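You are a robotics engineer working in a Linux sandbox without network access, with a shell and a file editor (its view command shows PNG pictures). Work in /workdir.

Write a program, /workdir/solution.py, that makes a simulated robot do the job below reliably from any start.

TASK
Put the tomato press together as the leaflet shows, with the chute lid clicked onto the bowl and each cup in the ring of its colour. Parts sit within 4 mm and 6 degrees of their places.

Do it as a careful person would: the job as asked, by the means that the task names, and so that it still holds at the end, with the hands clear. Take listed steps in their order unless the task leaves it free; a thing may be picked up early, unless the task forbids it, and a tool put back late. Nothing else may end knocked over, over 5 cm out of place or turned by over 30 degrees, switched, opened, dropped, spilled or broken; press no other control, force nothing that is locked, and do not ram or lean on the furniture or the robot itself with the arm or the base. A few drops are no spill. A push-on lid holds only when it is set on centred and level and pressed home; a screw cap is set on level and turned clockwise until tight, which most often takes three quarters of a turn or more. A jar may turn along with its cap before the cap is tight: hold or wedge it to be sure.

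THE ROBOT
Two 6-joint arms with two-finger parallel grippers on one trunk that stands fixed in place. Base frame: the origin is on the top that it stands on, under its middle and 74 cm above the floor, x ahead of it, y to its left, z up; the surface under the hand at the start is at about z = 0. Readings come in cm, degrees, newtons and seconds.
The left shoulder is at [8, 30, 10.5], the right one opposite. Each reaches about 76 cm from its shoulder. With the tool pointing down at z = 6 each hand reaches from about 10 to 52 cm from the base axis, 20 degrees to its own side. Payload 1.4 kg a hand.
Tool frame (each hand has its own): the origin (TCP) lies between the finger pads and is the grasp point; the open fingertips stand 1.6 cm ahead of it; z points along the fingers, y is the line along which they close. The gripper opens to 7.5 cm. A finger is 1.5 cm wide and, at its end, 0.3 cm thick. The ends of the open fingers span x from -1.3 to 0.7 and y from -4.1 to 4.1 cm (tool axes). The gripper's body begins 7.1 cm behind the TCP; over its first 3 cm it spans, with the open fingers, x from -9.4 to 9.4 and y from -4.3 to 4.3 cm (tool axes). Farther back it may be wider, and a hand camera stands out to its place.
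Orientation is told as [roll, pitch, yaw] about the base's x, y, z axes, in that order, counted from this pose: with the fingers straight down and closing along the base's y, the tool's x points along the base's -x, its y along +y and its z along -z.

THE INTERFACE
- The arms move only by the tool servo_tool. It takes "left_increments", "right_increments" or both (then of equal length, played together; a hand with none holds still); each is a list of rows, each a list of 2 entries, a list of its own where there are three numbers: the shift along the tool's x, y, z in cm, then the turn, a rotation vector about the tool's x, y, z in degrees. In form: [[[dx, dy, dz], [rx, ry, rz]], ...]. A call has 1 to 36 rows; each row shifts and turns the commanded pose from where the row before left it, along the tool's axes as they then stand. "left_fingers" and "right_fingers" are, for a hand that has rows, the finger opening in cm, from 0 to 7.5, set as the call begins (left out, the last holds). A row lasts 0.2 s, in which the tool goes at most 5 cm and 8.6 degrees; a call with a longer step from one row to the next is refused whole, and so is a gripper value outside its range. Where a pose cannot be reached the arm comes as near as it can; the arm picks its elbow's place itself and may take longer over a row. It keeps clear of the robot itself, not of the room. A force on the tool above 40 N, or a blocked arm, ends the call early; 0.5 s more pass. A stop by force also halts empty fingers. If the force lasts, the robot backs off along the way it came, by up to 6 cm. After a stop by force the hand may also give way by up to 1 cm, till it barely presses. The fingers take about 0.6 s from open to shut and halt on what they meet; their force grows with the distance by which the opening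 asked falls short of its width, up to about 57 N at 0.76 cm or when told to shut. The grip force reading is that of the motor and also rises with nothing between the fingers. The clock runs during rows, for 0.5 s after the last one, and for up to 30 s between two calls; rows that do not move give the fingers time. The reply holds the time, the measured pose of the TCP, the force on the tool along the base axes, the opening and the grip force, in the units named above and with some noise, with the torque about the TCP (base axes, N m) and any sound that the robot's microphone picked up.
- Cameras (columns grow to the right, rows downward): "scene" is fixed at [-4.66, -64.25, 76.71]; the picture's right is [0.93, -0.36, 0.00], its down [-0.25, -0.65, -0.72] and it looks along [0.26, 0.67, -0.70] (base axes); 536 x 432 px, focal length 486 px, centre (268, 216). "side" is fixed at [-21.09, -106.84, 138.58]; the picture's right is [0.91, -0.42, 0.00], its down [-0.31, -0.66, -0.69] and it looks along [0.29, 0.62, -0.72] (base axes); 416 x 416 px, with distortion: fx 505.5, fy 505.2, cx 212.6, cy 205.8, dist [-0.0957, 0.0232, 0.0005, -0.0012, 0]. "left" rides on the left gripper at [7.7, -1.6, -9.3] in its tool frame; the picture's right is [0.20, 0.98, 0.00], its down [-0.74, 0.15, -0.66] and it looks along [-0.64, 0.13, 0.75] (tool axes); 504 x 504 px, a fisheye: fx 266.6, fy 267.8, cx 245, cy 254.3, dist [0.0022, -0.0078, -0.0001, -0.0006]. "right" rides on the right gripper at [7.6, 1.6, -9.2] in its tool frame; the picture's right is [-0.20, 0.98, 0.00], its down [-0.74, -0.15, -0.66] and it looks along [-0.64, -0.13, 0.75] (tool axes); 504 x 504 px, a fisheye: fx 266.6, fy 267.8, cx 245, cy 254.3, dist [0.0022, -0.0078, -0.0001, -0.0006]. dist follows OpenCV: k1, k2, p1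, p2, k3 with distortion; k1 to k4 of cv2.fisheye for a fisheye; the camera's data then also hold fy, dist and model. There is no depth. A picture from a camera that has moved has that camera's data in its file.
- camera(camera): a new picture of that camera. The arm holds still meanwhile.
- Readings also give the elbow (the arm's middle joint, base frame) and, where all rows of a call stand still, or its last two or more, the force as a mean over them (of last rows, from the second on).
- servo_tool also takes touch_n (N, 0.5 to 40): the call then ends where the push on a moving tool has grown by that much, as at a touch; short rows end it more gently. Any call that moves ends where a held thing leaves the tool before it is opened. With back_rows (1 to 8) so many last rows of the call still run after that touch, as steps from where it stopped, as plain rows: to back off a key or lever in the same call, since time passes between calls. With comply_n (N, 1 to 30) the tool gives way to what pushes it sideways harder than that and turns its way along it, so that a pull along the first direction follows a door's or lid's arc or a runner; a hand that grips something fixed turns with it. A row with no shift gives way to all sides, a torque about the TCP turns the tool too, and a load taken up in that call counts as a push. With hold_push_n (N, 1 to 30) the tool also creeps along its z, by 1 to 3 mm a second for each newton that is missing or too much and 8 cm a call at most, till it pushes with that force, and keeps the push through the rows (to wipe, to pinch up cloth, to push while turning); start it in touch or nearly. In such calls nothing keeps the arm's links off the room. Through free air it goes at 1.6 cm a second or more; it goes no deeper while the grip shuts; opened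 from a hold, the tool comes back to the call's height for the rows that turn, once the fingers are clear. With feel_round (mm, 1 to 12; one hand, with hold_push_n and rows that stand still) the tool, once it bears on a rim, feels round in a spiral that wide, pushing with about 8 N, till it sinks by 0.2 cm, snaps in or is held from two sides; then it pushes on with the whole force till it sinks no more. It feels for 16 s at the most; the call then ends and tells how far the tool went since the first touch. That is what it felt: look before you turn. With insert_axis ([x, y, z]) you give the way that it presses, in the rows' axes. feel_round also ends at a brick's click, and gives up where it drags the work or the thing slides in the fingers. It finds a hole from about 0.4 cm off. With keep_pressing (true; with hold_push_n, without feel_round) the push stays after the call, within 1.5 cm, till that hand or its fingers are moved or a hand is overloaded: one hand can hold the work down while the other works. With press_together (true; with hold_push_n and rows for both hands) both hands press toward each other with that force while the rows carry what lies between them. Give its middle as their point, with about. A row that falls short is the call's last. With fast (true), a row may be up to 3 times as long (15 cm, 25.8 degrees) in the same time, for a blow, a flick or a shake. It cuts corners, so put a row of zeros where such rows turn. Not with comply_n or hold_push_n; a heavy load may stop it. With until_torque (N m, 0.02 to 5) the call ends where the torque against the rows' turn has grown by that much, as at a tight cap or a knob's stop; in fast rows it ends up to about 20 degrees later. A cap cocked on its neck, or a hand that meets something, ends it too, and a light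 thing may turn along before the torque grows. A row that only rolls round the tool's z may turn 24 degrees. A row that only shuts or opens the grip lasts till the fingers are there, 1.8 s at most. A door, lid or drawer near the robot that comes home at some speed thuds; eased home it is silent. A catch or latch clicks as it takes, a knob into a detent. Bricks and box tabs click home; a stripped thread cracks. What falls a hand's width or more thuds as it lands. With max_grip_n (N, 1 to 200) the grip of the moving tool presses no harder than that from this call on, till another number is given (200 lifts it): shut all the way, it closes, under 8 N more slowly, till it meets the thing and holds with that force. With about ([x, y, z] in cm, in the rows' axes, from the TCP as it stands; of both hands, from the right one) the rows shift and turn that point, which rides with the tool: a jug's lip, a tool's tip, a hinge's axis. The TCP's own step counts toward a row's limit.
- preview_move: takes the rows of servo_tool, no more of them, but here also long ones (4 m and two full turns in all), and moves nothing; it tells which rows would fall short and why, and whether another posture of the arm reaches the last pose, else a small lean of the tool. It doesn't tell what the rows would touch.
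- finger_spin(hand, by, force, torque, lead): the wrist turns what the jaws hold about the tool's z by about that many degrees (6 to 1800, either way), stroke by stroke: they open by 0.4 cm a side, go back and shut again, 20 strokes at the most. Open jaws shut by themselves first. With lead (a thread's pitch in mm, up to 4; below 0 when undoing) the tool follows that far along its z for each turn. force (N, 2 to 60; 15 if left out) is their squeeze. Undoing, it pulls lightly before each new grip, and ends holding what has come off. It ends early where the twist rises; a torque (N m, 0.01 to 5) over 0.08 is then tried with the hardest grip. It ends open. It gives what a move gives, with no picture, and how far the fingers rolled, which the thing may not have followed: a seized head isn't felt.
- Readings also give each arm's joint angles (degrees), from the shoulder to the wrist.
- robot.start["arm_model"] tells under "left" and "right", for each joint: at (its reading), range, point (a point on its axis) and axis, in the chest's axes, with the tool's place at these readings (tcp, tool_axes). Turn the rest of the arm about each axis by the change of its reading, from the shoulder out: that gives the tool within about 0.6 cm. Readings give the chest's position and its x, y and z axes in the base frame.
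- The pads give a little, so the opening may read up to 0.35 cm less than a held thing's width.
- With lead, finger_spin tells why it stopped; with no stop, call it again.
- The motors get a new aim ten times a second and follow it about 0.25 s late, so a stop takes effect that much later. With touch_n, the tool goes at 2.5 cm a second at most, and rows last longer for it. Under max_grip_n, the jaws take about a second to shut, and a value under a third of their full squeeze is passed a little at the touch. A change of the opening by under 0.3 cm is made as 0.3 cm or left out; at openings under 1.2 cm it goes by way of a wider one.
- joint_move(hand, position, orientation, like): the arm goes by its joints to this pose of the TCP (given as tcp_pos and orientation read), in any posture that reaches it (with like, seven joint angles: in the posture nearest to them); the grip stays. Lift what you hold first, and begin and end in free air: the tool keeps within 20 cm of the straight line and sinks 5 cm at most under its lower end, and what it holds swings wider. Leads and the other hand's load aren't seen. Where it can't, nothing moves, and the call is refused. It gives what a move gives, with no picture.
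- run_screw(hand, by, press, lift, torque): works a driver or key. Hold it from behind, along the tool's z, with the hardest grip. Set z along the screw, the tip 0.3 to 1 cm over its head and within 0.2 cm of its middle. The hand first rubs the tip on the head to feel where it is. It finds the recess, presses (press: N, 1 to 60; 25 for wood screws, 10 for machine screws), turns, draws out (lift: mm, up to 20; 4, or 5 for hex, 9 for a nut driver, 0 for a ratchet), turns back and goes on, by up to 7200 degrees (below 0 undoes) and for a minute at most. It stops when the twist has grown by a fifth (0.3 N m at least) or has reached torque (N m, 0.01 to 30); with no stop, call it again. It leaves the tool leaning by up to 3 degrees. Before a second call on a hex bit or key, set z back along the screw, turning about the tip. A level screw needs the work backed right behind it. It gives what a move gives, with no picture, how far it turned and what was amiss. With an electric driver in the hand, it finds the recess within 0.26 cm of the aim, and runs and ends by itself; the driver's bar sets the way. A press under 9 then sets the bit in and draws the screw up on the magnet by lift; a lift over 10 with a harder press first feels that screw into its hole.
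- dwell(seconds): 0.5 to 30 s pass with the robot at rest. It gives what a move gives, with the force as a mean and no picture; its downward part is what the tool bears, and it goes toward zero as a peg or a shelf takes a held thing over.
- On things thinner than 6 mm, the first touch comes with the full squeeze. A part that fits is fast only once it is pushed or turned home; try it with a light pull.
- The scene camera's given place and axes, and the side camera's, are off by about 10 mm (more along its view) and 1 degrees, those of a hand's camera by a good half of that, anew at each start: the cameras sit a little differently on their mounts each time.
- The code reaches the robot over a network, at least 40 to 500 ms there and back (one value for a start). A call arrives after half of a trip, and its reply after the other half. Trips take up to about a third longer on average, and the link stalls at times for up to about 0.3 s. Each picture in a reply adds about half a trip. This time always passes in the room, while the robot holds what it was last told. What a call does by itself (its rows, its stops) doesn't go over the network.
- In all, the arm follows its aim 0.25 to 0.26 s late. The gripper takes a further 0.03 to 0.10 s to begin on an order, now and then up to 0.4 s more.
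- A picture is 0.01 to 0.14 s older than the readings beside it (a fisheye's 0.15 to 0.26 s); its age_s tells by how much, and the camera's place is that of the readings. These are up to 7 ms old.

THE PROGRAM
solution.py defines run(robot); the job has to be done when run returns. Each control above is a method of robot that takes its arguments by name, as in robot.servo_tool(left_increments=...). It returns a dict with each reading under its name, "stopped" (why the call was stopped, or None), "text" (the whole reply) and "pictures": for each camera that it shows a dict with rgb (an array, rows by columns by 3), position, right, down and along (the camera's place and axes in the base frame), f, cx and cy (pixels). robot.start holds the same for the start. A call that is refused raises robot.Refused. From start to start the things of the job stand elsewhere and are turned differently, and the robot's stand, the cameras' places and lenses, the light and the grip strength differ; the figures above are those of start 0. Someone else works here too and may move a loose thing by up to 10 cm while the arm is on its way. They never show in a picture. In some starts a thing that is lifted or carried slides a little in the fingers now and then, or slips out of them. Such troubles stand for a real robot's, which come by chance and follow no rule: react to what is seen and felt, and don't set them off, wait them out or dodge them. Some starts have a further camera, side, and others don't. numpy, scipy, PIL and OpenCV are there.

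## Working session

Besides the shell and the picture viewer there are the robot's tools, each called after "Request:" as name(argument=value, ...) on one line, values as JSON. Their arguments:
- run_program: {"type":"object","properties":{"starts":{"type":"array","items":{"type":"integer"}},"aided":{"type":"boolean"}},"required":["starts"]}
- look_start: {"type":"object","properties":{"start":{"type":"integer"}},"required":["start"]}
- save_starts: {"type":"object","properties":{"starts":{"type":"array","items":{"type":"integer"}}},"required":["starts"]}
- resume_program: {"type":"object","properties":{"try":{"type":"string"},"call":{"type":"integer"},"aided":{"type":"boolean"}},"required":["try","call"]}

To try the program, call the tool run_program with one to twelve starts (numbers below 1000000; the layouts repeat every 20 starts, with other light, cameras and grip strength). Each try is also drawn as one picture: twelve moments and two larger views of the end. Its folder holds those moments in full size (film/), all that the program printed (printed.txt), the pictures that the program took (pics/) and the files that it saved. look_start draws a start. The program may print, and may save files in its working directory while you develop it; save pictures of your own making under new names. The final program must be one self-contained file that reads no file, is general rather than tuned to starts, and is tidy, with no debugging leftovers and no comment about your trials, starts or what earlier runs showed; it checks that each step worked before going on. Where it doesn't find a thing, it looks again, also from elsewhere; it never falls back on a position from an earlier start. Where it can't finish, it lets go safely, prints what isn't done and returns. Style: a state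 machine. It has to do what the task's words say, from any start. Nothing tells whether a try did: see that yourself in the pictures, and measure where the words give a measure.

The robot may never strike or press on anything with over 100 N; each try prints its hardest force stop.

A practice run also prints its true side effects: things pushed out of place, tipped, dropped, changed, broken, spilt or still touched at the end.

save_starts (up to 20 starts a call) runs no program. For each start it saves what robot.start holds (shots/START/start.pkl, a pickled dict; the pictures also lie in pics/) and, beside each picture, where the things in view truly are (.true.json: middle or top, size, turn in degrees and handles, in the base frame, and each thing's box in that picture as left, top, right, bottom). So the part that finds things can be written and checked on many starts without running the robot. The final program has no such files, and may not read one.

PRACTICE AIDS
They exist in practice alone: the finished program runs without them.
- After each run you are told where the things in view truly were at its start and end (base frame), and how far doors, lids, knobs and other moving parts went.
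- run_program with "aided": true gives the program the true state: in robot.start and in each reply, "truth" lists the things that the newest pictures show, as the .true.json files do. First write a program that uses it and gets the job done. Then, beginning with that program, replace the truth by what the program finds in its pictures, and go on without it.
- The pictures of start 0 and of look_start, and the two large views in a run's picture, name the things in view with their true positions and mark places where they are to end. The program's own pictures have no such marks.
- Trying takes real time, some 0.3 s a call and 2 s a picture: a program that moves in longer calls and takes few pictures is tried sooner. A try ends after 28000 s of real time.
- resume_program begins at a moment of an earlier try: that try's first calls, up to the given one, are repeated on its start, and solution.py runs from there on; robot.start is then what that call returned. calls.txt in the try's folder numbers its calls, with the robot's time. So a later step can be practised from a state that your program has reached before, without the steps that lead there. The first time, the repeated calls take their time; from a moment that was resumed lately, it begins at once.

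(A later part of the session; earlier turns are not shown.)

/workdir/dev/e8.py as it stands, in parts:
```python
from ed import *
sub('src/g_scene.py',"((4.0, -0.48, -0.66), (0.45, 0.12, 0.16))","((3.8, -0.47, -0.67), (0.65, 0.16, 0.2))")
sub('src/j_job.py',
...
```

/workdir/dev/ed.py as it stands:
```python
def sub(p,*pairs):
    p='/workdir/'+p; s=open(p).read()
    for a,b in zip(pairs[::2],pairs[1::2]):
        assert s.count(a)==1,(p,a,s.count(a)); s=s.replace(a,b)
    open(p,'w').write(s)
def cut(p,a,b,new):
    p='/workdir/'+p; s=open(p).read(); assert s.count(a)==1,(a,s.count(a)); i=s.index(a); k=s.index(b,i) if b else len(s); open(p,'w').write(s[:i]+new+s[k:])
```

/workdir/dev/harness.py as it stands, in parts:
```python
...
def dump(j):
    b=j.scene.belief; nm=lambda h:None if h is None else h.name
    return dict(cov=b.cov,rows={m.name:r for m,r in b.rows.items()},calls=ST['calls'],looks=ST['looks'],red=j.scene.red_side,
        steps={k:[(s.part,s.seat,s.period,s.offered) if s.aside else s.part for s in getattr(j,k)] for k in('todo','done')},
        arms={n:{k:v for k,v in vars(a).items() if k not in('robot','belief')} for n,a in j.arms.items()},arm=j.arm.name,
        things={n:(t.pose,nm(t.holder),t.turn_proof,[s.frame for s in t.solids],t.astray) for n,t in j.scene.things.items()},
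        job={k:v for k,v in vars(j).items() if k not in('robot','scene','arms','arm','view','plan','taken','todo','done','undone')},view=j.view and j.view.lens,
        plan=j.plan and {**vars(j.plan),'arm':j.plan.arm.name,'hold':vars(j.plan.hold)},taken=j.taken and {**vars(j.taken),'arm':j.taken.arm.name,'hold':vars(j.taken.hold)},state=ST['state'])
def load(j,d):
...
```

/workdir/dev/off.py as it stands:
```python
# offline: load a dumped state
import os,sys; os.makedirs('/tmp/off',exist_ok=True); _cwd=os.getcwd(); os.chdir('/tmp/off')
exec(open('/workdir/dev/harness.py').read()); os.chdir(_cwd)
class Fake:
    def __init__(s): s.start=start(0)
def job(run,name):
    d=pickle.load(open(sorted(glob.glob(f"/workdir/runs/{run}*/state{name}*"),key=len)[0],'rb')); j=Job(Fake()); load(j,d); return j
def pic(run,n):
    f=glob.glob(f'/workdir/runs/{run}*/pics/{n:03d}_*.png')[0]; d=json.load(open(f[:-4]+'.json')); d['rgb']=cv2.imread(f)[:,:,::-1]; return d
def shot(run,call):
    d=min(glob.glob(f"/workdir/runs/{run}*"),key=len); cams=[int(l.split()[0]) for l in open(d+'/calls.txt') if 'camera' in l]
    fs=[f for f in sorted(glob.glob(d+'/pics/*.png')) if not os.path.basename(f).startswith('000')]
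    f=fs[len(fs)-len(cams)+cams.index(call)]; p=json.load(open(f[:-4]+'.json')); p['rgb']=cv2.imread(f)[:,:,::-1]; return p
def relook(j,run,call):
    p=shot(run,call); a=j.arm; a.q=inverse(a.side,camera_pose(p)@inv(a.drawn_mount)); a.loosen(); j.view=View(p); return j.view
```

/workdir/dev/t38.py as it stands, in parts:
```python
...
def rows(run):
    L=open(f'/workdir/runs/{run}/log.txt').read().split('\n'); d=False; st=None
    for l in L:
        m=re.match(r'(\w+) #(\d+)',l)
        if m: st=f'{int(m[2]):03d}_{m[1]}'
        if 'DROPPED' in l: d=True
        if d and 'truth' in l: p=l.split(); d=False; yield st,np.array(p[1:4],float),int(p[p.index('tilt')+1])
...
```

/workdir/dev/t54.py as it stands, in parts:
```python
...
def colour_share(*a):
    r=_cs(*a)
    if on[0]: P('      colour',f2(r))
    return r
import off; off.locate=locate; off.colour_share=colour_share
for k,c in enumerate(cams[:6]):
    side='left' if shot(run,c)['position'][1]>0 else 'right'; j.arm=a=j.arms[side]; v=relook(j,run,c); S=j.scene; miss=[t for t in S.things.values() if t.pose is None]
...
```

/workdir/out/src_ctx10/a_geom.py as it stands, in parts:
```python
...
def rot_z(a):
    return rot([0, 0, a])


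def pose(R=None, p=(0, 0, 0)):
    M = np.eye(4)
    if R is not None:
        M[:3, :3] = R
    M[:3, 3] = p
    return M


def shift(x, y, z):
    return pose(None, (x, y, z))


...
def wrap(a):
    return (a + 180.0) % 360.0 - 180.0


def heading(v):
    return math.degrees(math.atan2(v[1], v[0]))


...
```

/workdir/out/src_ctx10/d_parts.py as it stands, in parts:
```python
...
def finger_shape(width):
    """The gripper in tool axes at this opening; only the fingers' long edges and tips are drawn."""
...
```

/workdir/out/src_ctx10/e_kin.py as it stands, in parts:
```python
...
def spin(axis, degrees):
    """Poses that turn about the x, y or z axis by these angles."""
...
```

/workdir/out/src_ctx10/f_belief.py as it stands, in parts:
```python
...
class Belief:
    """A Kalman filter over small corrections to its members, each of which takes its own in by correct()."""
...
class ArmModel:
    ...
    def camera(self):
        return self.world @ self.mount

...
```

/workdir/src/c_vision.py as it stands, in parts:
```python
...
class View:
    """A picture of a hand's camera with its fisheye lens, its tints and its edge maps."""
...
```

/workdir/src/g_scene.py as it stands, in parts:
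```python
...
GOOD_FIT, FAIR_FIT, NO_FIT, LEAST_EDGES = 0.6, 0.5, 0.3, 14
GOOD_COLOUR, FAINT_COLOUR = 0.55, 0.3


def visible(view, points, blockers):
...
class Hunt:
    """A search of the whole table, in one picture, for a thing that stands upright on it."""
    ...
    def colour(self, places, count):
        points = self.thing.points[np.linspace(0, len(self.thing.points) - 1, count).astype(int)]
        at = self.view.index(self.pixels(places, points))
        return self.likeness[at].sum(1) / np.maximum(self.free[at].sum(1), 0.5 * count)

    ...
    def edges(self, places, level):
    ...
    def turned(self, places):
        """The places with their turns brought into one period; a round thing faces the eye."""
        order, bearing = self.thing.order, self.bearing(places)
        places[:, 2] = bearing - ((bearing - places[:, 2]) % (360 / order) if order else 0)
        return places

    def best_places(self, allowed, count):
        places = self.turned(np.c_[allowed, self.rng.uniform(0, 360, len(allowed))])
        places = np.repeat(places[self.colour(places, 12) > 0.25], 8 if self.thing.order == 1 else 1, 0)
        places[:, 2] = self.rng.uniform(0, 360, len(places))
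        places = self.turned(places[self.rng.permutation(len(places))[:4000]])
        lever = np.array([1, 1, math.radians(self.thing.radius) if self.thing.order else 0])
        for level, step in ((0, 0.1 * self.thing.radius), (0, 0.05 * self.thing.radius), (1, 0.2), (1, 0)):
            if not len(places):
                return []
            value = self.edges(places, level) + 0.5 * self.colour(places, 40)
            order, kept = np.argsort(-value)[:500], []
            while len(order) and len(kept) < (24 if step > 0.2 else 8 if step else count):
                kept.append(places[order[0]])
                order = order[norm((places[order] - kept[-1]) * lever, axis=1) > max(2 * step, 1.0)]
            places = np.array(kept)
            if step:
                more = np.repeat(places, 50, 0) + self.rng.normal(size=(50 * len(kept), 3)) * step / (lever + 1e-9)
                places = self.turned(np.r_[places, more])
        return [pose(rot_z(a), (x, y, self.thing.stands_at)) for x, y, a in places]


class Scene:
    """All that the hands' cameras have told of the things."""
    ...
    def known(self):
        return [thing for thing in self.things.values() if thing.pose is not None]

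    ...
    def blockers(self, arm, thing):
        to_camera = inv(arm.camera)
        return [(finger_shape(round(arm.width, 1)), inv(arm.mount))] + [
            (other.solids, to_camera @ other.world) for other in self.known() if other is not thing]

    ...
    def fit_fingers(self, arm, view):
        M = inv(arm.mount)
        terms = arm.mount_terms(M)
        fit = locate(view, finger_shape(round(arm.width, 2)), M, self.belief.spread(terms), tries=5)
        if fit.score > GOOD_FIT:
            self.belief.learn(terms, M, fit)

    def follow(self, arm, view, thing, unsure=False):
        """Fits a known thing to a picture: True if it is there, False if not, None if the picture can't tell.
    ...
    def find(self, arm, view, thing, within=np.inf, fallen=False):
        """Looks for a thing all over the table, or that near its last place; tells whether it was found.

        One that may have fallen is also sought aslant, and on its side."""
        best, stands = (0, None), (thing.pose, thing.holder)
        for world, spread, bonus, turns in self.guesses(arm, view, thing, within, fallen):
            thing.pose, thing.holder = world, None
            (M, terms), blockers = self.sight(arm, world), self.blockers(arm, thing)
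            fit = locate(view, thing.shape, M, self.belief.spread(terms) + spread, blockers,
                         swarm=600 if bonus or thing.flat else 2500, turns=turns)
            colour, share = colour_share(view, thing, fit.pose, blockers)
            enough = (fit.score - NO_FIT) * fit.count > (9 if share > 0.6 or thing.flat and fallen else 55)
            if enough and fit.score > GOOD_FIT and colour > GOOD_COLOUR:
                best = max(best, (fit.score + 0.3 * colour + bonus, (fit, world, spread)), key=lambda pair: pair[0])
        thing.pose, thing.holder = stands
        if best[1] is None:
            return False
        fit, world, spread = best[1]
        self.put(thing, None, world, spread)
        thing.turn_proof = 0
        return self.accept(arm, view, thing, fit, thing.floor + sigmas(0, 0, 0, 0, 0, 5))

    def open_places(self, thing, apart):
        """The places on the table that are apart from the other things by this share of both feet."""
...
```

View /workdir/out/a.png

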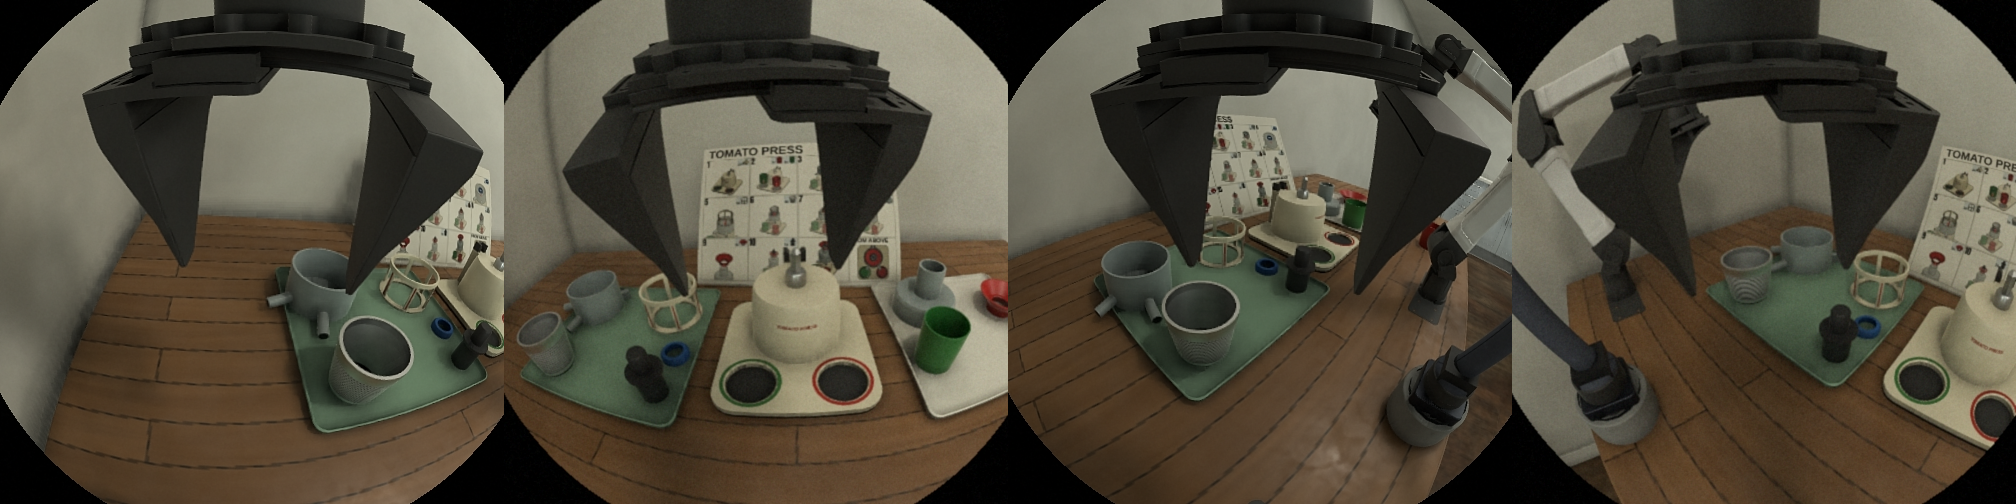

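```bash
cd /workdir/dev && cat > t55.py <<'E'
# hunt for the base in the logged survey pictures
from off import *
import builtins,sys,off
print=lambda *a,**k:None
P=builtins.print
def cases():
    f='/tmp/basecases.pkl'
    if os.path.exists(f): return pickle.load(open(f,'rb'))
    out=[]
    for run in [r.split('/')[-1] for r in sorted(glob.glob('/workdir/runs/0[23]*')) if r.split('/')[-1][:3] in ('022','024','025','027','033')]:
        d='/workdir/runs/'+run; ref=job(run,'*_begin'); end=ST['calls']; j=job(run,sorted(glob.glob(d+'/state*_survey.pkl'))[0].split('/state')[-1])
        for c in [int(l.split()[0]) for l in open(d+'/calls.txt') if 'camera' in l and int(l.split()[0])<=end][:4]:
            p=shot(run,c); side='left' if p['position'][1]>0 else 'right'; j.arm=j.arms[side]; ref.arm=a=ref.arms[side]; relook(j,run,c); v=relook(ref,run,c); t=ref.scene.base
            if colour_share(v,t,inv(a.camera)@t.world,ref.scene.blockers(a,t))[1]>.6:
                out.append((run,c,j.arm.camera,j.arm.mount,j.arm.camera@inv(a.camera)@t.world))
    pickle.dump(out,open(f,'wb')); return out
C=cases(); S=Scene(Belief()); t=S.base
if len(sys.argv)>1:
    exec(sys.argv[1]); ok=[]; t0=time.time()
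    for run,c,cam,mount,true in C:
        v=View(shot(run,c)); H=Hunt(v,cam,t,[(finger_shape(7.5),inv(mount))]).best_places(S.open_places(t,.8),3)
        ok.append(any(norm((h-true)[:2,3])<4 and abs(wrap(heading(h[:,0])-heading(true[:,0])))<12 for h in H))
    P(sys.argv[1][:60],len(C),np.mean(ok).round(3),f'{(time.time()-t0)/len(C):.1f}s',[C[k][0][-7:]+'/'+str(C[k][1]) for k in np.flatnonzero(~np.array(ok))][:12])
E
export OMP_NUM_THREADS=1 OPENBLAS_NUM_THREADS=1; python t55.py; (python t55.py "pass" & python t55.py "t.colour=((4.75,.03,.13),(.4,.04,.04))"; wait)
```

```text
t.colour=((4.75,.03,.13),(.4,.04,.04)) 177 0.915 2.2s ['start32/13', 'start36/10', 'start36/13', 'start38/13', 'start44/8', 'start45/6', 'start52/13', 'start53/6', 'start56/10', '_start9/8', 'start15/13', 'start16/8']
pass 177 0.853 2.3s ['start26/10', 'start27/10', 'start30/13', 'start32/13', 'start36/8', 'start36/10', 'start38/6', 'start48/10', 'start52/6', 'start52/13', 'start53/8', 'start56/10']
```

```bash
cd /workdir/dev && cat > v1.py <<'E'
def make(N=4000,Q=(0,),M=50,K=(24,8),CW=.5,gate=.25,apart=1.0):
  def best_places(self, allowed, count):
        places = self.turned(np.c_[allowed, self.rng.uniform(0, 360, len(allowed))])
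        places = np.repeat(places[self.colour(places, 12) > gate], 8 if self.thing.order == 1 else 1, 0)
        places[:, 2] = self.rng.uniform(0, 360, len(places))
        places = self.turned(places[self.rng.permutation(len(places))[:N]])
        lever = np.array([1, 1, math.radians(self.thing.radius) if self.thing.order else 0])
        for i,(level, step) in enumerate(((0, 0.1 * self.thing.radius), (0, 0.05 * self.thing.radius), (1, 0.2), (1, 0))):
            if not len(places):
                return []
            value = self.edges(places, level) + CW * self.colour(places, 40)
            order, kept = np.argsort(-value)[:500], []
            while len(order) and len(kept) < (K[0] if step > 0.2 else K[1] if step else count):
                kept.append(places[order[0]])
                order = order[norm((places[order] - kept[-1]) * lever, axis=1) > max(2 * step, apart)]
            places = np.array(kept)
            if step:
                more = np.repeat(places, M, 0)
                if i in Q:
                    a=90*self.rng.integers(0,4,len(more))
                    more+=np.c_[(spin(2,more[:,2])-spin(2,more[:,2]+a))[:,:2,:3]@self.thing.middle,a]
                more = more + self.rng.normal(size=more.shape) * step / (lever + 1e-9)
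                places = self.turned(np.r_[places, more])
        return [pose(rot_z(a), (x, y, self.thing.stands_at)) for x, y, a in places]
  Hunt.best_places=best_places
E
sed -i 's/^C=cases()/exec(open("v1.py").read()); C=cases()/; s/\[:12\])$/[:4])/' t55.py; export OMP_NUM_THREADS=1 OPENBLAS_NUM_THREADS=1; (timeout 575 python t55.py "make(Q=(0,1),M=100)" & timeout 575 python t55.py "make(Q=(),gate=.5)"; wait)
```

```text
make(Q=(),gate=.5) 177 0.96 1.9s ['start32/13', 'start34/13', 'start36/10', 'start52/13']
make(Q=(0,1),M=100) 177 0.966 2.3s ['start32/13', 'start36/8', 'start36/10', 'start52/13']
```

```bash
cd /workdir/dev && sed -i 's/def make(N=4000,/def make(top=0,N=4000,/; s/        places = self.turned(places\[self.rng.permutation(len(places))\[:N\]\])/        places = self.turned(places[(np.argsort(-self.colour(places,top)) if top else self.rng.permutation(len(places)))[:N]])/' v1.py; export OMP_NUM_THREADS=1 OPENBLAS_NUM_THREADS=1; (timeout 575 python t55.py "make(top=24,Q=())" & timeout 575 python t55.py "make(top=24,Q=(0,1),M=100)"; wait)
```

```text
make(top=24,Q=()) 177 0.706 1.8s ['start26/8', 'start27/8', 'start28/13', 'start30/8']
make(top=24,Q=(0,1),M=100) 177 0.949 1.9s ['start30/8', 'start32/13', 'start34/13', 'start36/8']
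```

```bash
cd /workdir/dev; export OMP_NUM_THREADS=1 OPENBLAS_NUM_THREADS=1; (timeout 575 python t55.py "make(N=9000,Q=(0,1),M=100)" & timeout 575 python t55.py "make(Q=(0,1,2),M=120,CW=.25)"; wait)
```

```text
make(Q=(0,1,2),M=120,CW=.25) 177 0.972 2.3s ['start26/10', 'start36/10', 'start52/13', 'start56/10']
make(N=9000,Q=(0,1),M=100) 177 0.96 2.5s ['start32/13', 'start36/10', 'start52/13', 'start56/10']
```

```bash
cd /workdir/dev && cat > ed1.py <<'E'
from ed import *
sub('src/g_scene.py',"""                more = np.repeat(places, 50, 0) + self.rng.normal(size=(50 * len(kept), 3)) * step / (lever + 1e-9)
                places = self.turned(np.r_[places, more])
""","""                more = self.quartered(np.repeat(places, 100 if self.thing.order else 50, 0))
                places = self.turned(np.r_[places, more + self.rng.normal(size=more.shape) * step / (lever + 1e-9)])
""","""    def best_places(self""","""    def quartered(self, places):
        \"\"\"The places, each turned about the thing's middle by some quarter turns, which may leave it much alike.\"\"\"
        turns = 90 * self.rng.integers(0, 4, len(places))
        swings = spin(2, places[:, 2]) - spin(2, places[:, 2] + turns)
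        return places + np.c_[swings[:, :2, :3] @ self.thing.middle, turns]

    def best_places(self""")
E
python ed1.py; export OMP_NUM_THREADS=1 OPENBLAS_NUM_THREADS=1; (timeout 575 python t55.py "pass" & timeout 570 python t53.py new > /tmp/n2.txt 2>&1; wait); paste /tmp/o.txt /tmp/n2.txt | cut -c1-150
```

```text
pass 177 0.966 1.7s ['start32/13', 'start36/8', 'start36/10', 'start52/13']
ref 44.42 -26.81 0.00 later 44.38 -26.87 0.01 -86	033_start65 12 110000000-001  41s
0 left	033_start63 6 0100005002001  30s
   fit 0.44/94 42.72 -26.27 0.20 62	033_start62 2 1100100001001  20s
      colour 0.57 0.71	033_start61 9 0100005008051  51s
   fit 0.43/103 44.56 -26.98 -0.01 59	024_start56 5 141011000400-  29s
      colour 0.63 0.86	024_start53 6 0100005001001  28s
   fit 0.44/95 42.82 -26.45 0.11 64	024_start52 6 0000015001001  30s
      colour 0.56 0.71	024_start48 6 0100005053051  48s
1 right	024_start45 2 1100000001001  26s
   fit 0.45/230 41.60 -24.03 -0.03 3	024_start44 6 1100005001001  35s
      colour 0.67 1.00	024_start43 6 0000005003001  34s
   fit 0.44/231 41.60 -24.04 -0.04 3	024_start42 2 1100100001001  23s
      colour 0.67 1.00	024_start41 9 0100005008001  33s
   fit 0.35/209 47.42 -33.96 0.01 -123	024_start40 6 1100105001001  26s
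      colour 0.64 0.97	024_start39 6 1100005001001  30s
2 left	024_start38 6 0000005002001  34s
   fit 0.60/114 44.06 -30.22 1.11 -87	022_start37 9 0100005008001  33s
      colour 0.60 1.00	
   fit 0.60/114 44.03 -30.16 1.14 -87	
      colour 0.59 1.00	
   fit 0.58/113 44.20 -30.44 1.06 -88	
      colour 0.58 1.00	
  -> 43.98 -30.23 0.00 -84	
3 right	
   fit 0.25/167 44.39 -30.34 0.14 -83	
  -> 43.84 -30.42 0.00 -84	
4 right	
   fit 0.23/240 43.91 -30.88 0.18 -87	
  -> 43.85 -30.42 0.00 -84	
```

```bash
cd /workdir/dev && grep -m1 missing ../runs/033_start65/log.txt; sed -i "s/^last=job.*/last=job(run,sorted(glob.glob(d+'\/state*_choose.pkl'))[-1].split('\/state')[-1])/; s/cams\[:6\]/cams[:9]/" t54.py; export OMP_NUM_THREADS=1 OPENBLAS_NUM_THREADS=1; python t54.py 033_start65 pusher 2>&1 | tr -s ' ' | paste -sd' ' | sed 's/ \([0-9] [lr]\)/\n\1/g; s/ref/\nref/g'; python - <<'E'
import cv2,glob,numpy as np
fs=[f for f in sorted(glob.glob('/workdir/runs/033_start65/pics/*.png')) if '/000_' not in f]
cv2.imwrite('/workdir/out/a.png',np.hstack([cv2.imread(fs[k])[::-1,::-1] for k in (0,1,5,7)]))
E
```

```text
  missing ['auger'] red 151
0 left  fit 0.72/71 25.04 40.50 0.05 -132  colour 0.83 1.00  fit 0.58/65 24.18 19.75 0.42 151  colour 0.60 1.00  fit 0.45/59 24.46 10.14 0.24 127  colour 0.47 0.92  -> 24.95 40.48 0.11 -132
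1 right  fit 0.00/0 25.02 40.37 0.11 -132  -> 25.07 40.46 0.12 -132
2 left  fit 0.00/0 24.81 40.48 0.14 -132  -> 24.81 40.46 0.14 -132
3 right  fit 0.00/0 24.83 40.47 0.13 -132  -> 24.84 40.47 0.13 -132
4 right  fit 0.00/0 24.84 40.48 0.13 -132  -> 24.84 40.48 0.13 -132
5 left  fit 0.72/74 24.78 40.57 0.03 -132  -> 24.81 40.54 0.05 -132
6 left  fit 0.76/82 24.72 40.53 0.16 -132  -> 24.77 40.51 0.11 -132
7 left  fit 0.76/29 24.73 40.50 0.12 -132  -> 24.74 40.49 0.12 -132
8 left  fit 0.00/0 24.74 40.53 0.11 -132  -> 24.74 40.52 0.11 -132
```

View /workdir/out/a.png

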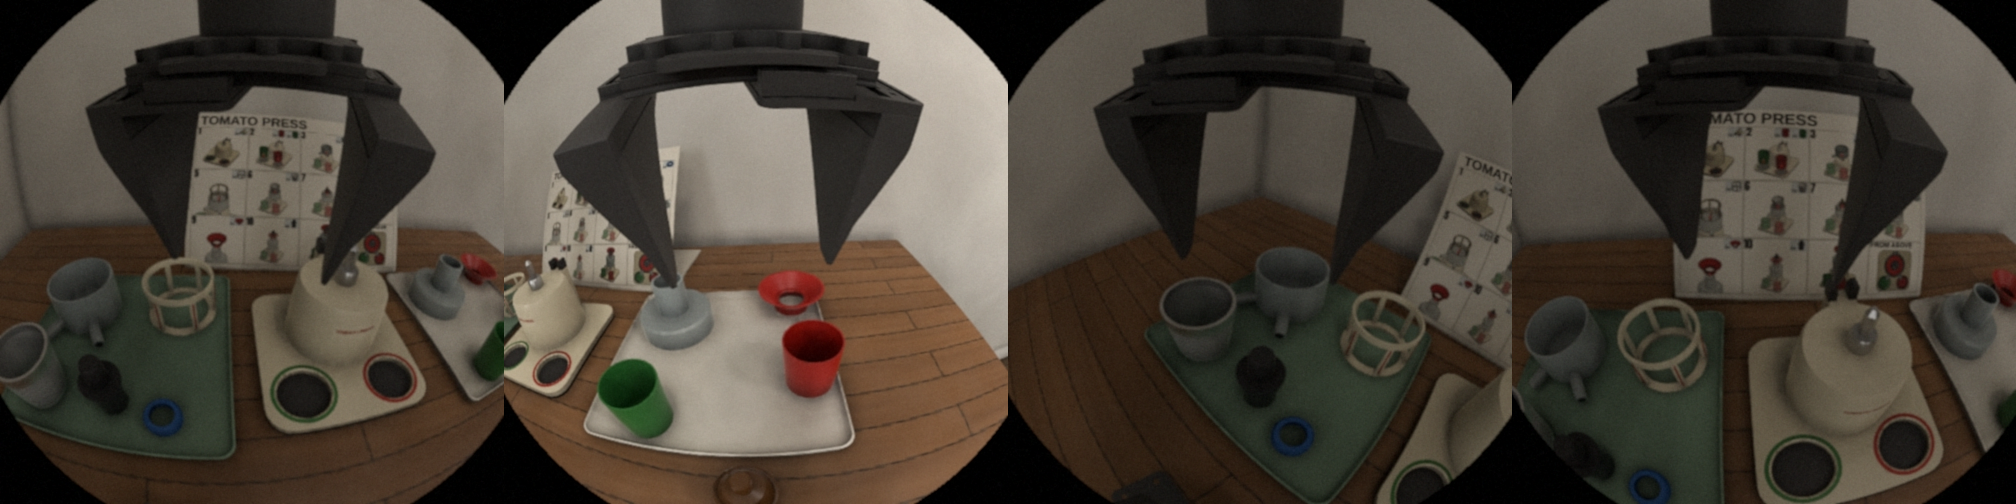

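```bash
cd /workdir/dev && sed -i "s/P('ref'.*/pass/; s/cams\[:9\]/cams[:12]/" t54.py; export OMP_NUM_THREADS=1 OPENBLAS_NUM_THREADS=1; (python t54.py 033_start65 auger > /tmp/o.txt 2>&1 & python t54.py 033_start61 auger > /tmp/n.txt 2>&1; wait); cat /tmp/o.txt /tmp/n.txt | tr -s ' ' | paste -sd' ' | sed 's/ \([0-9]* [lr][ei]\)/\n\1/g' | grep right; python - <<'E'
import cv2,glob,numpy as np
o=[]
for r,ks in (('65',(3,4,9,10)),('61',(1,4,3,8))):
  fs=[f for f in sorted(glob.glob(f'/workdir/runs/033_start{r}/pics/*.png')) if '/000_' not in f]
  o.append(np.hstack([cv2.imread(fs[k])[::-1,::-1] for k in ks]))
cv2.imwrite('/workdir/out/a.png',np.vstack(o))
E
```

```text
1 right  fit 0.59/79 16.35 -24.58 0.15 33  colour 0.88 0.76  fit 0.60/79 16.34 -24.59 0.21 -153  colour 0.90 0.77  fit 0.59/80 16.39 -24.57 0.01 53  colour 0.92 0.79
3 right  fit 0.53/88 16.41 -24.63 0.24 50  colour 0.91 0.85  fit 0.52/86 16.41 -24.67 0.33 68  colour 0.87 0.87  fit 0.52/86 16.32 -24.71 0.46 165  colour 0.90 0.85
4 right  fit 0.19/57 54.47 -20.21 0.33 161  colour 0.90 0.95  fit 0.22/52 54.60 -20.13 0.33 177  colour 0.89 0.93  fit 0.18/57 54.46 -20.36 0.30 154  colour 0.91 0.91
9 right  fit 0.24/81 33.50 -63.64 0.38 80  colour 0.86 1.00  fit 0.24/77 34.07 -63.61 0.28 19  colour 0.80 1.00  fit 0.25/68 60.41 -28.51 0.36 148  colour 0.80 1.00
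10 right  fit 0.21/29 51.85 38.15 0.24 -157  colour 0.91 0.77  fit 0.20/70 44.86 0.15 0.33 -162  colour 0.80 0.95  fit 0.22/71 44.65 0.09 0.26 -179  colour 0.79 0.95
11 right  fit 0.23/75 18.75 14.12 0.20 124  colour 0.95 1.00  fit 0.24/81 19.30 13.98 0.26 -142  colour 0.91 1.00  fit 0.20/76 19.42 11.63 0.26 125  colour 0.88 1.00
1 right  fit 0.58/96 16.44 -29.16 0.31 75  colour 0.84 1.00  fit 0.56/100 16.58 -29.19 0.13 98  colour 0.83 1.00  fit 0.56/97 16.49 -29.14 0.29 48  colour 0.83 1.00
3 right  fit 0.18/69 16.22 -25.52 0.25 125  colour 0.94 0.67  fit 0.18/60 11.83 22.98 0.30 -161  colour 0.92 1.00  fit 0.16/56 11.92 23.18 0.32 112  colour 0.89 1.00
4 right  fit 0.56/44 17.23 -29.60 0.28 131  colour 0.93 0.44  fit 0.57/49 17.17 -29.61 0.31 5  colour 0.92 0.47  fit 0.56/45 17.25 -29.62 0.27 110  colour 0.99 0.41
```

View /workdir/out/a.png

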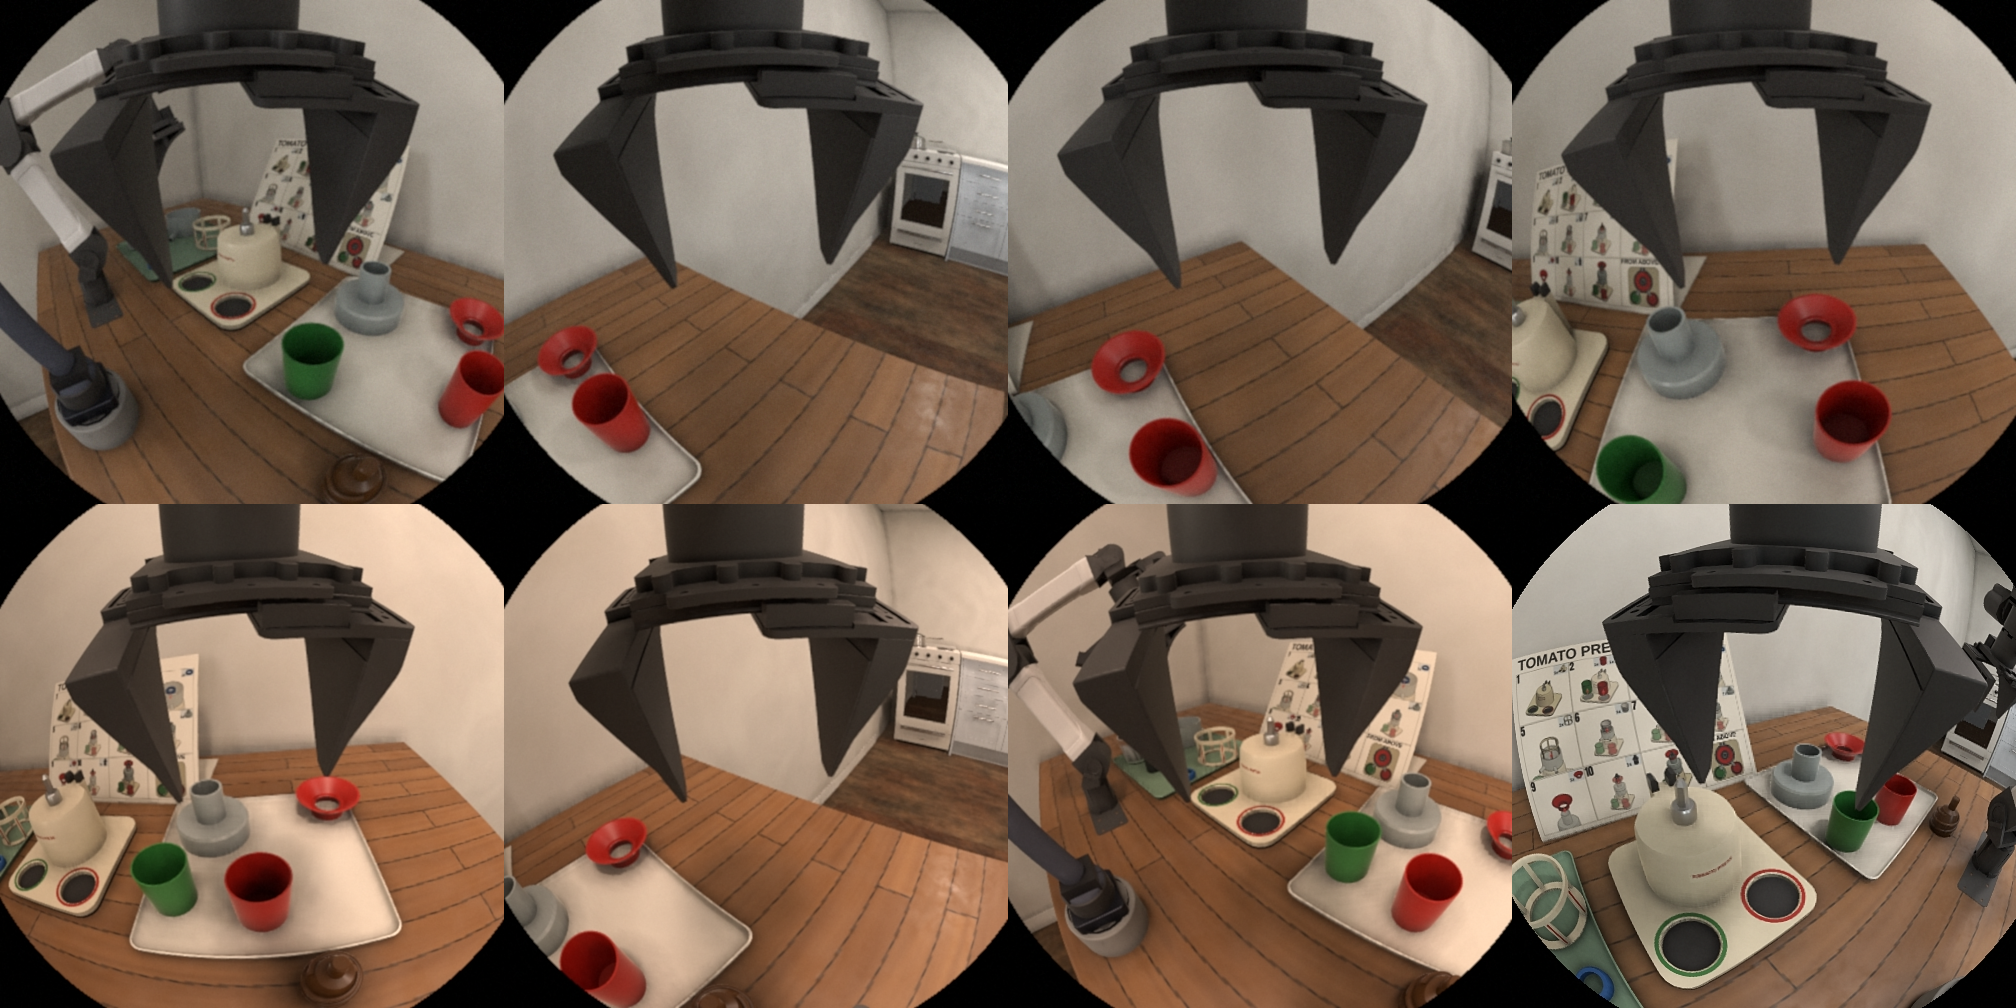

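```bash
cd /workdir/dev && cat > t56.py <<'E'
# scores of true and false candidates in the logged survey pictures
from off import *
import builtins,sys,off
print=lambda *a,**k:None
_loc=locate; _cs=colour_share; cur={}; rows=[]
def locate(*a,**k):
    cur['f']=_loc(*a,**k); return cur['f']
def colour_share(view,thing,M,b):
    r=_cs(view,thing,M,b)
    if cur.get('on'):
        f=cur['f']; R=ref.scene.things[thing.name]; a=ref.arms[j.arm.name]; a.q=j.arm.q
        W=R.world if R.pose is not None else shift(16.4,-24.3,0) if run.endswith('65') else None
        if W is not None: rows.append((run,k,thing.name,f.score,f.count,*r,norm((inv(a.camera)@W-M)[:3,3]),norm(M[:3,3])))
    return r
off.locate=locate; off.colour_share=colour_share
runs=[r.split('/')[-1] for r in sorted(glob.glob('/workdir/runs/0[23]*')) if r.split('/')[-1][:3] in ('022','024','025','027','033')]
for run in runs[::-1][int(sys.argv[1])::2]:
    d='/workdir/runs/'+run; ref=job(run,'*_begin'); end=ST['calls']; j=job(run,sorted(glob.glob(d+'/state*_survey.pkl'))[0].split('/state')[-1])
    for k,c in enumerate([int(l.split()[0]) for l in open(d+'/calls.txt') if 'camera' in l and int(l.split()[0])<=end]):
        j.arm=a=j.arms['left' if shot(run,c)['position'][1]>0 else 'right']; v=relook(j,run,c); S=j.scene; miss=[t for t in S.things.values() if t.pose is None]
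        S.fit_fingers(a,v)
        for t in S.known(): S.follow(a,v,t)
        for t in miss: cur['on']=1; S.find(a,v,t); cur['on']=0
    pickle.dump(rows,open(f'/tmp/cand{sys.argv[1]}.pkl','wb'))
E
export OMP_NUM_THREADS=1 OPENBLAS_NUM_THREADS=1; (python t56.py 0 & python t56.py 1; wait) 2>&1 | tail -5
```

```text
Still running in the background as job /tmp/bash_jobs.1000/74f90d53da62 (pid 12244).
```

```bash
cd /workdir/dev && cat > t57.py <<'E'
import pickle,numpy as np,collections
R=pickle.load(open('/tmp/cand0.pkl','rb'))+pickle.load(open('/tmp/cand1.pkl','rb'))
print(len(R),len({r[0] for r in R}))
for n in dict.fromkeys(r[2] for r in R):
    T=collections.defaultdict(float); F=collections.defaultdict(float)
    for run,k,name,s,c,col,sh,err,far in R:
        if name!=n or col<=.55 or (s-.3)*c<=(9 if sh>.6 else 55): continue
        D=T if err<2+.04*far else F; D[run,k]=max(D[run,k],s)
    t=np.array(list(T.values())); f=sorted(((round(v,2),k[0][-7:],k[1]) for k,v in F.items()),reverse=True)
    print(f'{n:11s} true n={len(t)} <.6: {np.sort(t[t<=.6]).round(2).tolist()[-12:]} | false {[(float(a),b,c) for a,b,c in f[:3]]}')
E
python t57.py
```

```text
3582 52
green cup   true n=52 <.6: [] | false []
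red cup     true n=52 <.6: [] | false []
base        true n=56 <.6: [0.44, 0.5, 0.55, 0.58] | false [(0.52, 'start11', 0), (0.52, '_start5', 0), (0.51, 'start11', 0)]
bowl        true n=53 <.6: [0.57] | false [(0.44, 'start56', 0)]
funnel      true n=52 <.6: [] | false []
lid         true n=53 <.6: [0.58] | false [(0.5, 'start30', 0)]
sieve       true n=54 <.6: [0.55, 0.59] | false [(0.51, 'start28', 3)]
cage        true n=53 <.6: [0.59] | false []
pusher      true n=52 <.6: [] | false [(0.67, 'start12', 0), (0.65, 'start52', 0), (0.63, 'start32', 0)]
auger       true n=65 <.6: [0.53, 0.53, 0.54, 0.54, 0.56, 0.57, 0.57, 0.58, 0.58, 0.58, 0.59, 0.6] | false []
seal        true n=52 <.6: [] | false []
green tray  true n=60 <.6: [0.45, 0.53, 0.59, 0.59, 0.59, 0.6, 0.6, 0.6, 0.6] | false [(0.39, 'start33', 5), (0.37, '_start7', 0)]
white tray  true n=53 <.6: [0.51, 0.53, 0.54, 0.55] | false [(0.49, '_start5', 1), (0.45, 'start45', 1), (0.45, 'start27', 0)]
```

```bash
cd /workdir/dev && cat > ed1.py <<'E'
from ed import *
sub('src/g_scene.py',"GOOD_COLOUR, FAINT_COLOUR = 0.55, 0.3\n","GOOD_COLOUR, FAINT_COLOUR = 0.55, 0.3\nFOUND_AT = {\"auger\": FAIR_FIT}  # its flights hardly show against its core\n",
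"if enough and fit.score > GOOD_FIT and","if enough and fit.score > FOUND_AT.get(thing.name, GOOD_FIT) and")
E
python ed1.py; awk '/DROPPED/{f=1} f' ../runs/033_start62/log.txt | grep -v move# | cut -c1-130 | head -48
```

```text
DROPPED at 2.6 293
    fingers 4.00 -> 4.03 0.0
enter #87 seal 350s
  look23#90 l False seal 0.26/65 d0.22 a0.1 MISS; green cup 0.53/31 d0.15 a0.1; red cup 0.67/105 d0.20 a0.3; base 0.77/208 d0.11 a
     inhand -0.00 -0.01 -0.14 1.63 -0.89 1.22 | off seat -0.06 -0.34 2.16 tilt 0.1 yaw 159.6
lost #90 seal 357s
!! seal: it left the fingers over its seat
release #90 seal 357s
    fingers 5.24 -> 5.22 0.1
check #92 seal 362s
  look24#93 l False seal 0.29/35 d0.30 a0.8 MISS; green cup 0.71/27 d0.20 a0.0; red cup 0.66/98 d0.07 a0.1; base 0.78/220 d0.15 a0
     off seat 0.00 0.00 -0.00 tilt 0.0 yaw 159.6
  look25#95 l False seal 0.35/63 d0.15 a0.4 MISS; red cup 0.63/47 d0.29 a0.4; base 0.66/122 d0.07 a0.1; bowl 0.72/272 d0.03 a0.1
     off seat 0.00 -0.00 0.00 tilt 0.0 yaw 159.6
!! seal: it isn't to be seen on its seat
seek #95 seal 371s
    find seal {'fallen': True} True 37.25 -2.61 11.75 tilt 34
choose #95 seal 376s
!! seal: no grip takes it from where it is to its seat
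relay #95 seal 376s
reach #95 seal aside 392s
  look26#98 r True seal 0.73/67 d0.28 a6.6; seal 0.78/61 d0.17 a0.4; green cup 0.77/32 d0.12 a0.0; red cup 0.72/111 d0.27 a0.9; ba
  plan right tilt 46 drop 0.7 cost 18.1
grasp #98 seal aside 422s
  look27#100 r True seal 0.70/62 d0.08 a0.4; green cup 0.82/24 d0.19 a0.1; red cup 0.76/78 d0.13 a0.3; base 0.74/176 d0.09 a0.1; b
    fingers 0.00 -> 0.53 56.6
  look28#107 r True seal 0.72/68 d0.31 a20.9; red cup 0.81/69 d0.24 a0.5; base 0.76/162 d0.19 a0.1; bowl 0.72/282 d0.05 a0.1
     inhand 0.12 0.01 -0.08 -3.49 -20.56 0.36 | off seat 33.09 2.49 16.65 tilt 15.5 yaw 20.3
carry #107 seal aside 444s
!! seal: as it is held, it can't be set on its seat
  plan right tilt 45 drop 0.7 cost 18.1
set_down #107 seal aside 444s
carry #107 seal aside 444s
  look29#109 r True seal 0.87/67 d0.03 a0.3; funnel 0.74/171 d0.13 a0.4; lid 0.82/184 d0.06 a0.3
     inhand 0.13 0.01 -0.07 -3.62 -20.85 0.36 | off seat 0.08 0.04 2.46 tilt 0.7 yaw 40.0
  plan right tilt 45 drop 0.3 cost 18.1
enter #109 seal aside 458s
  look30#111 r True seal 0.83/67 d0.02 a0.2; funnel 0.77/156 d0.06 a0.3; lid 0.82/180 d0.05 a0.1
     inhand 0.15 0.01 -0.07 -3.73 -20.94 0.36 | off seat 0.00 -0.01 1.25 tilt 0.3 yaw 40.0
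lower #111 seal aside 464s
release #112 seal aside 467s
    fingers 2.10 -> 2.14 0.1
check #114 seal aside 469s
  look31#115 r True seal 0.88/91 d0.16 a0.6; funnel 0.72/151 d0.08 a0.2; lid 0.80/179 d0.11 a0.1
choose #115 seal 471s
  plan right tilt 22 drop 0.5 cost 14.0
reach #115 seal 472s
  look32#117 r True seal 0.91/104 d0.05 a0.2; funnel 0.70/159 d0.17 a0.6; lid 0.79/112 d0.20 a0.3; auger 0.79/144 d0.12 a0.2
```

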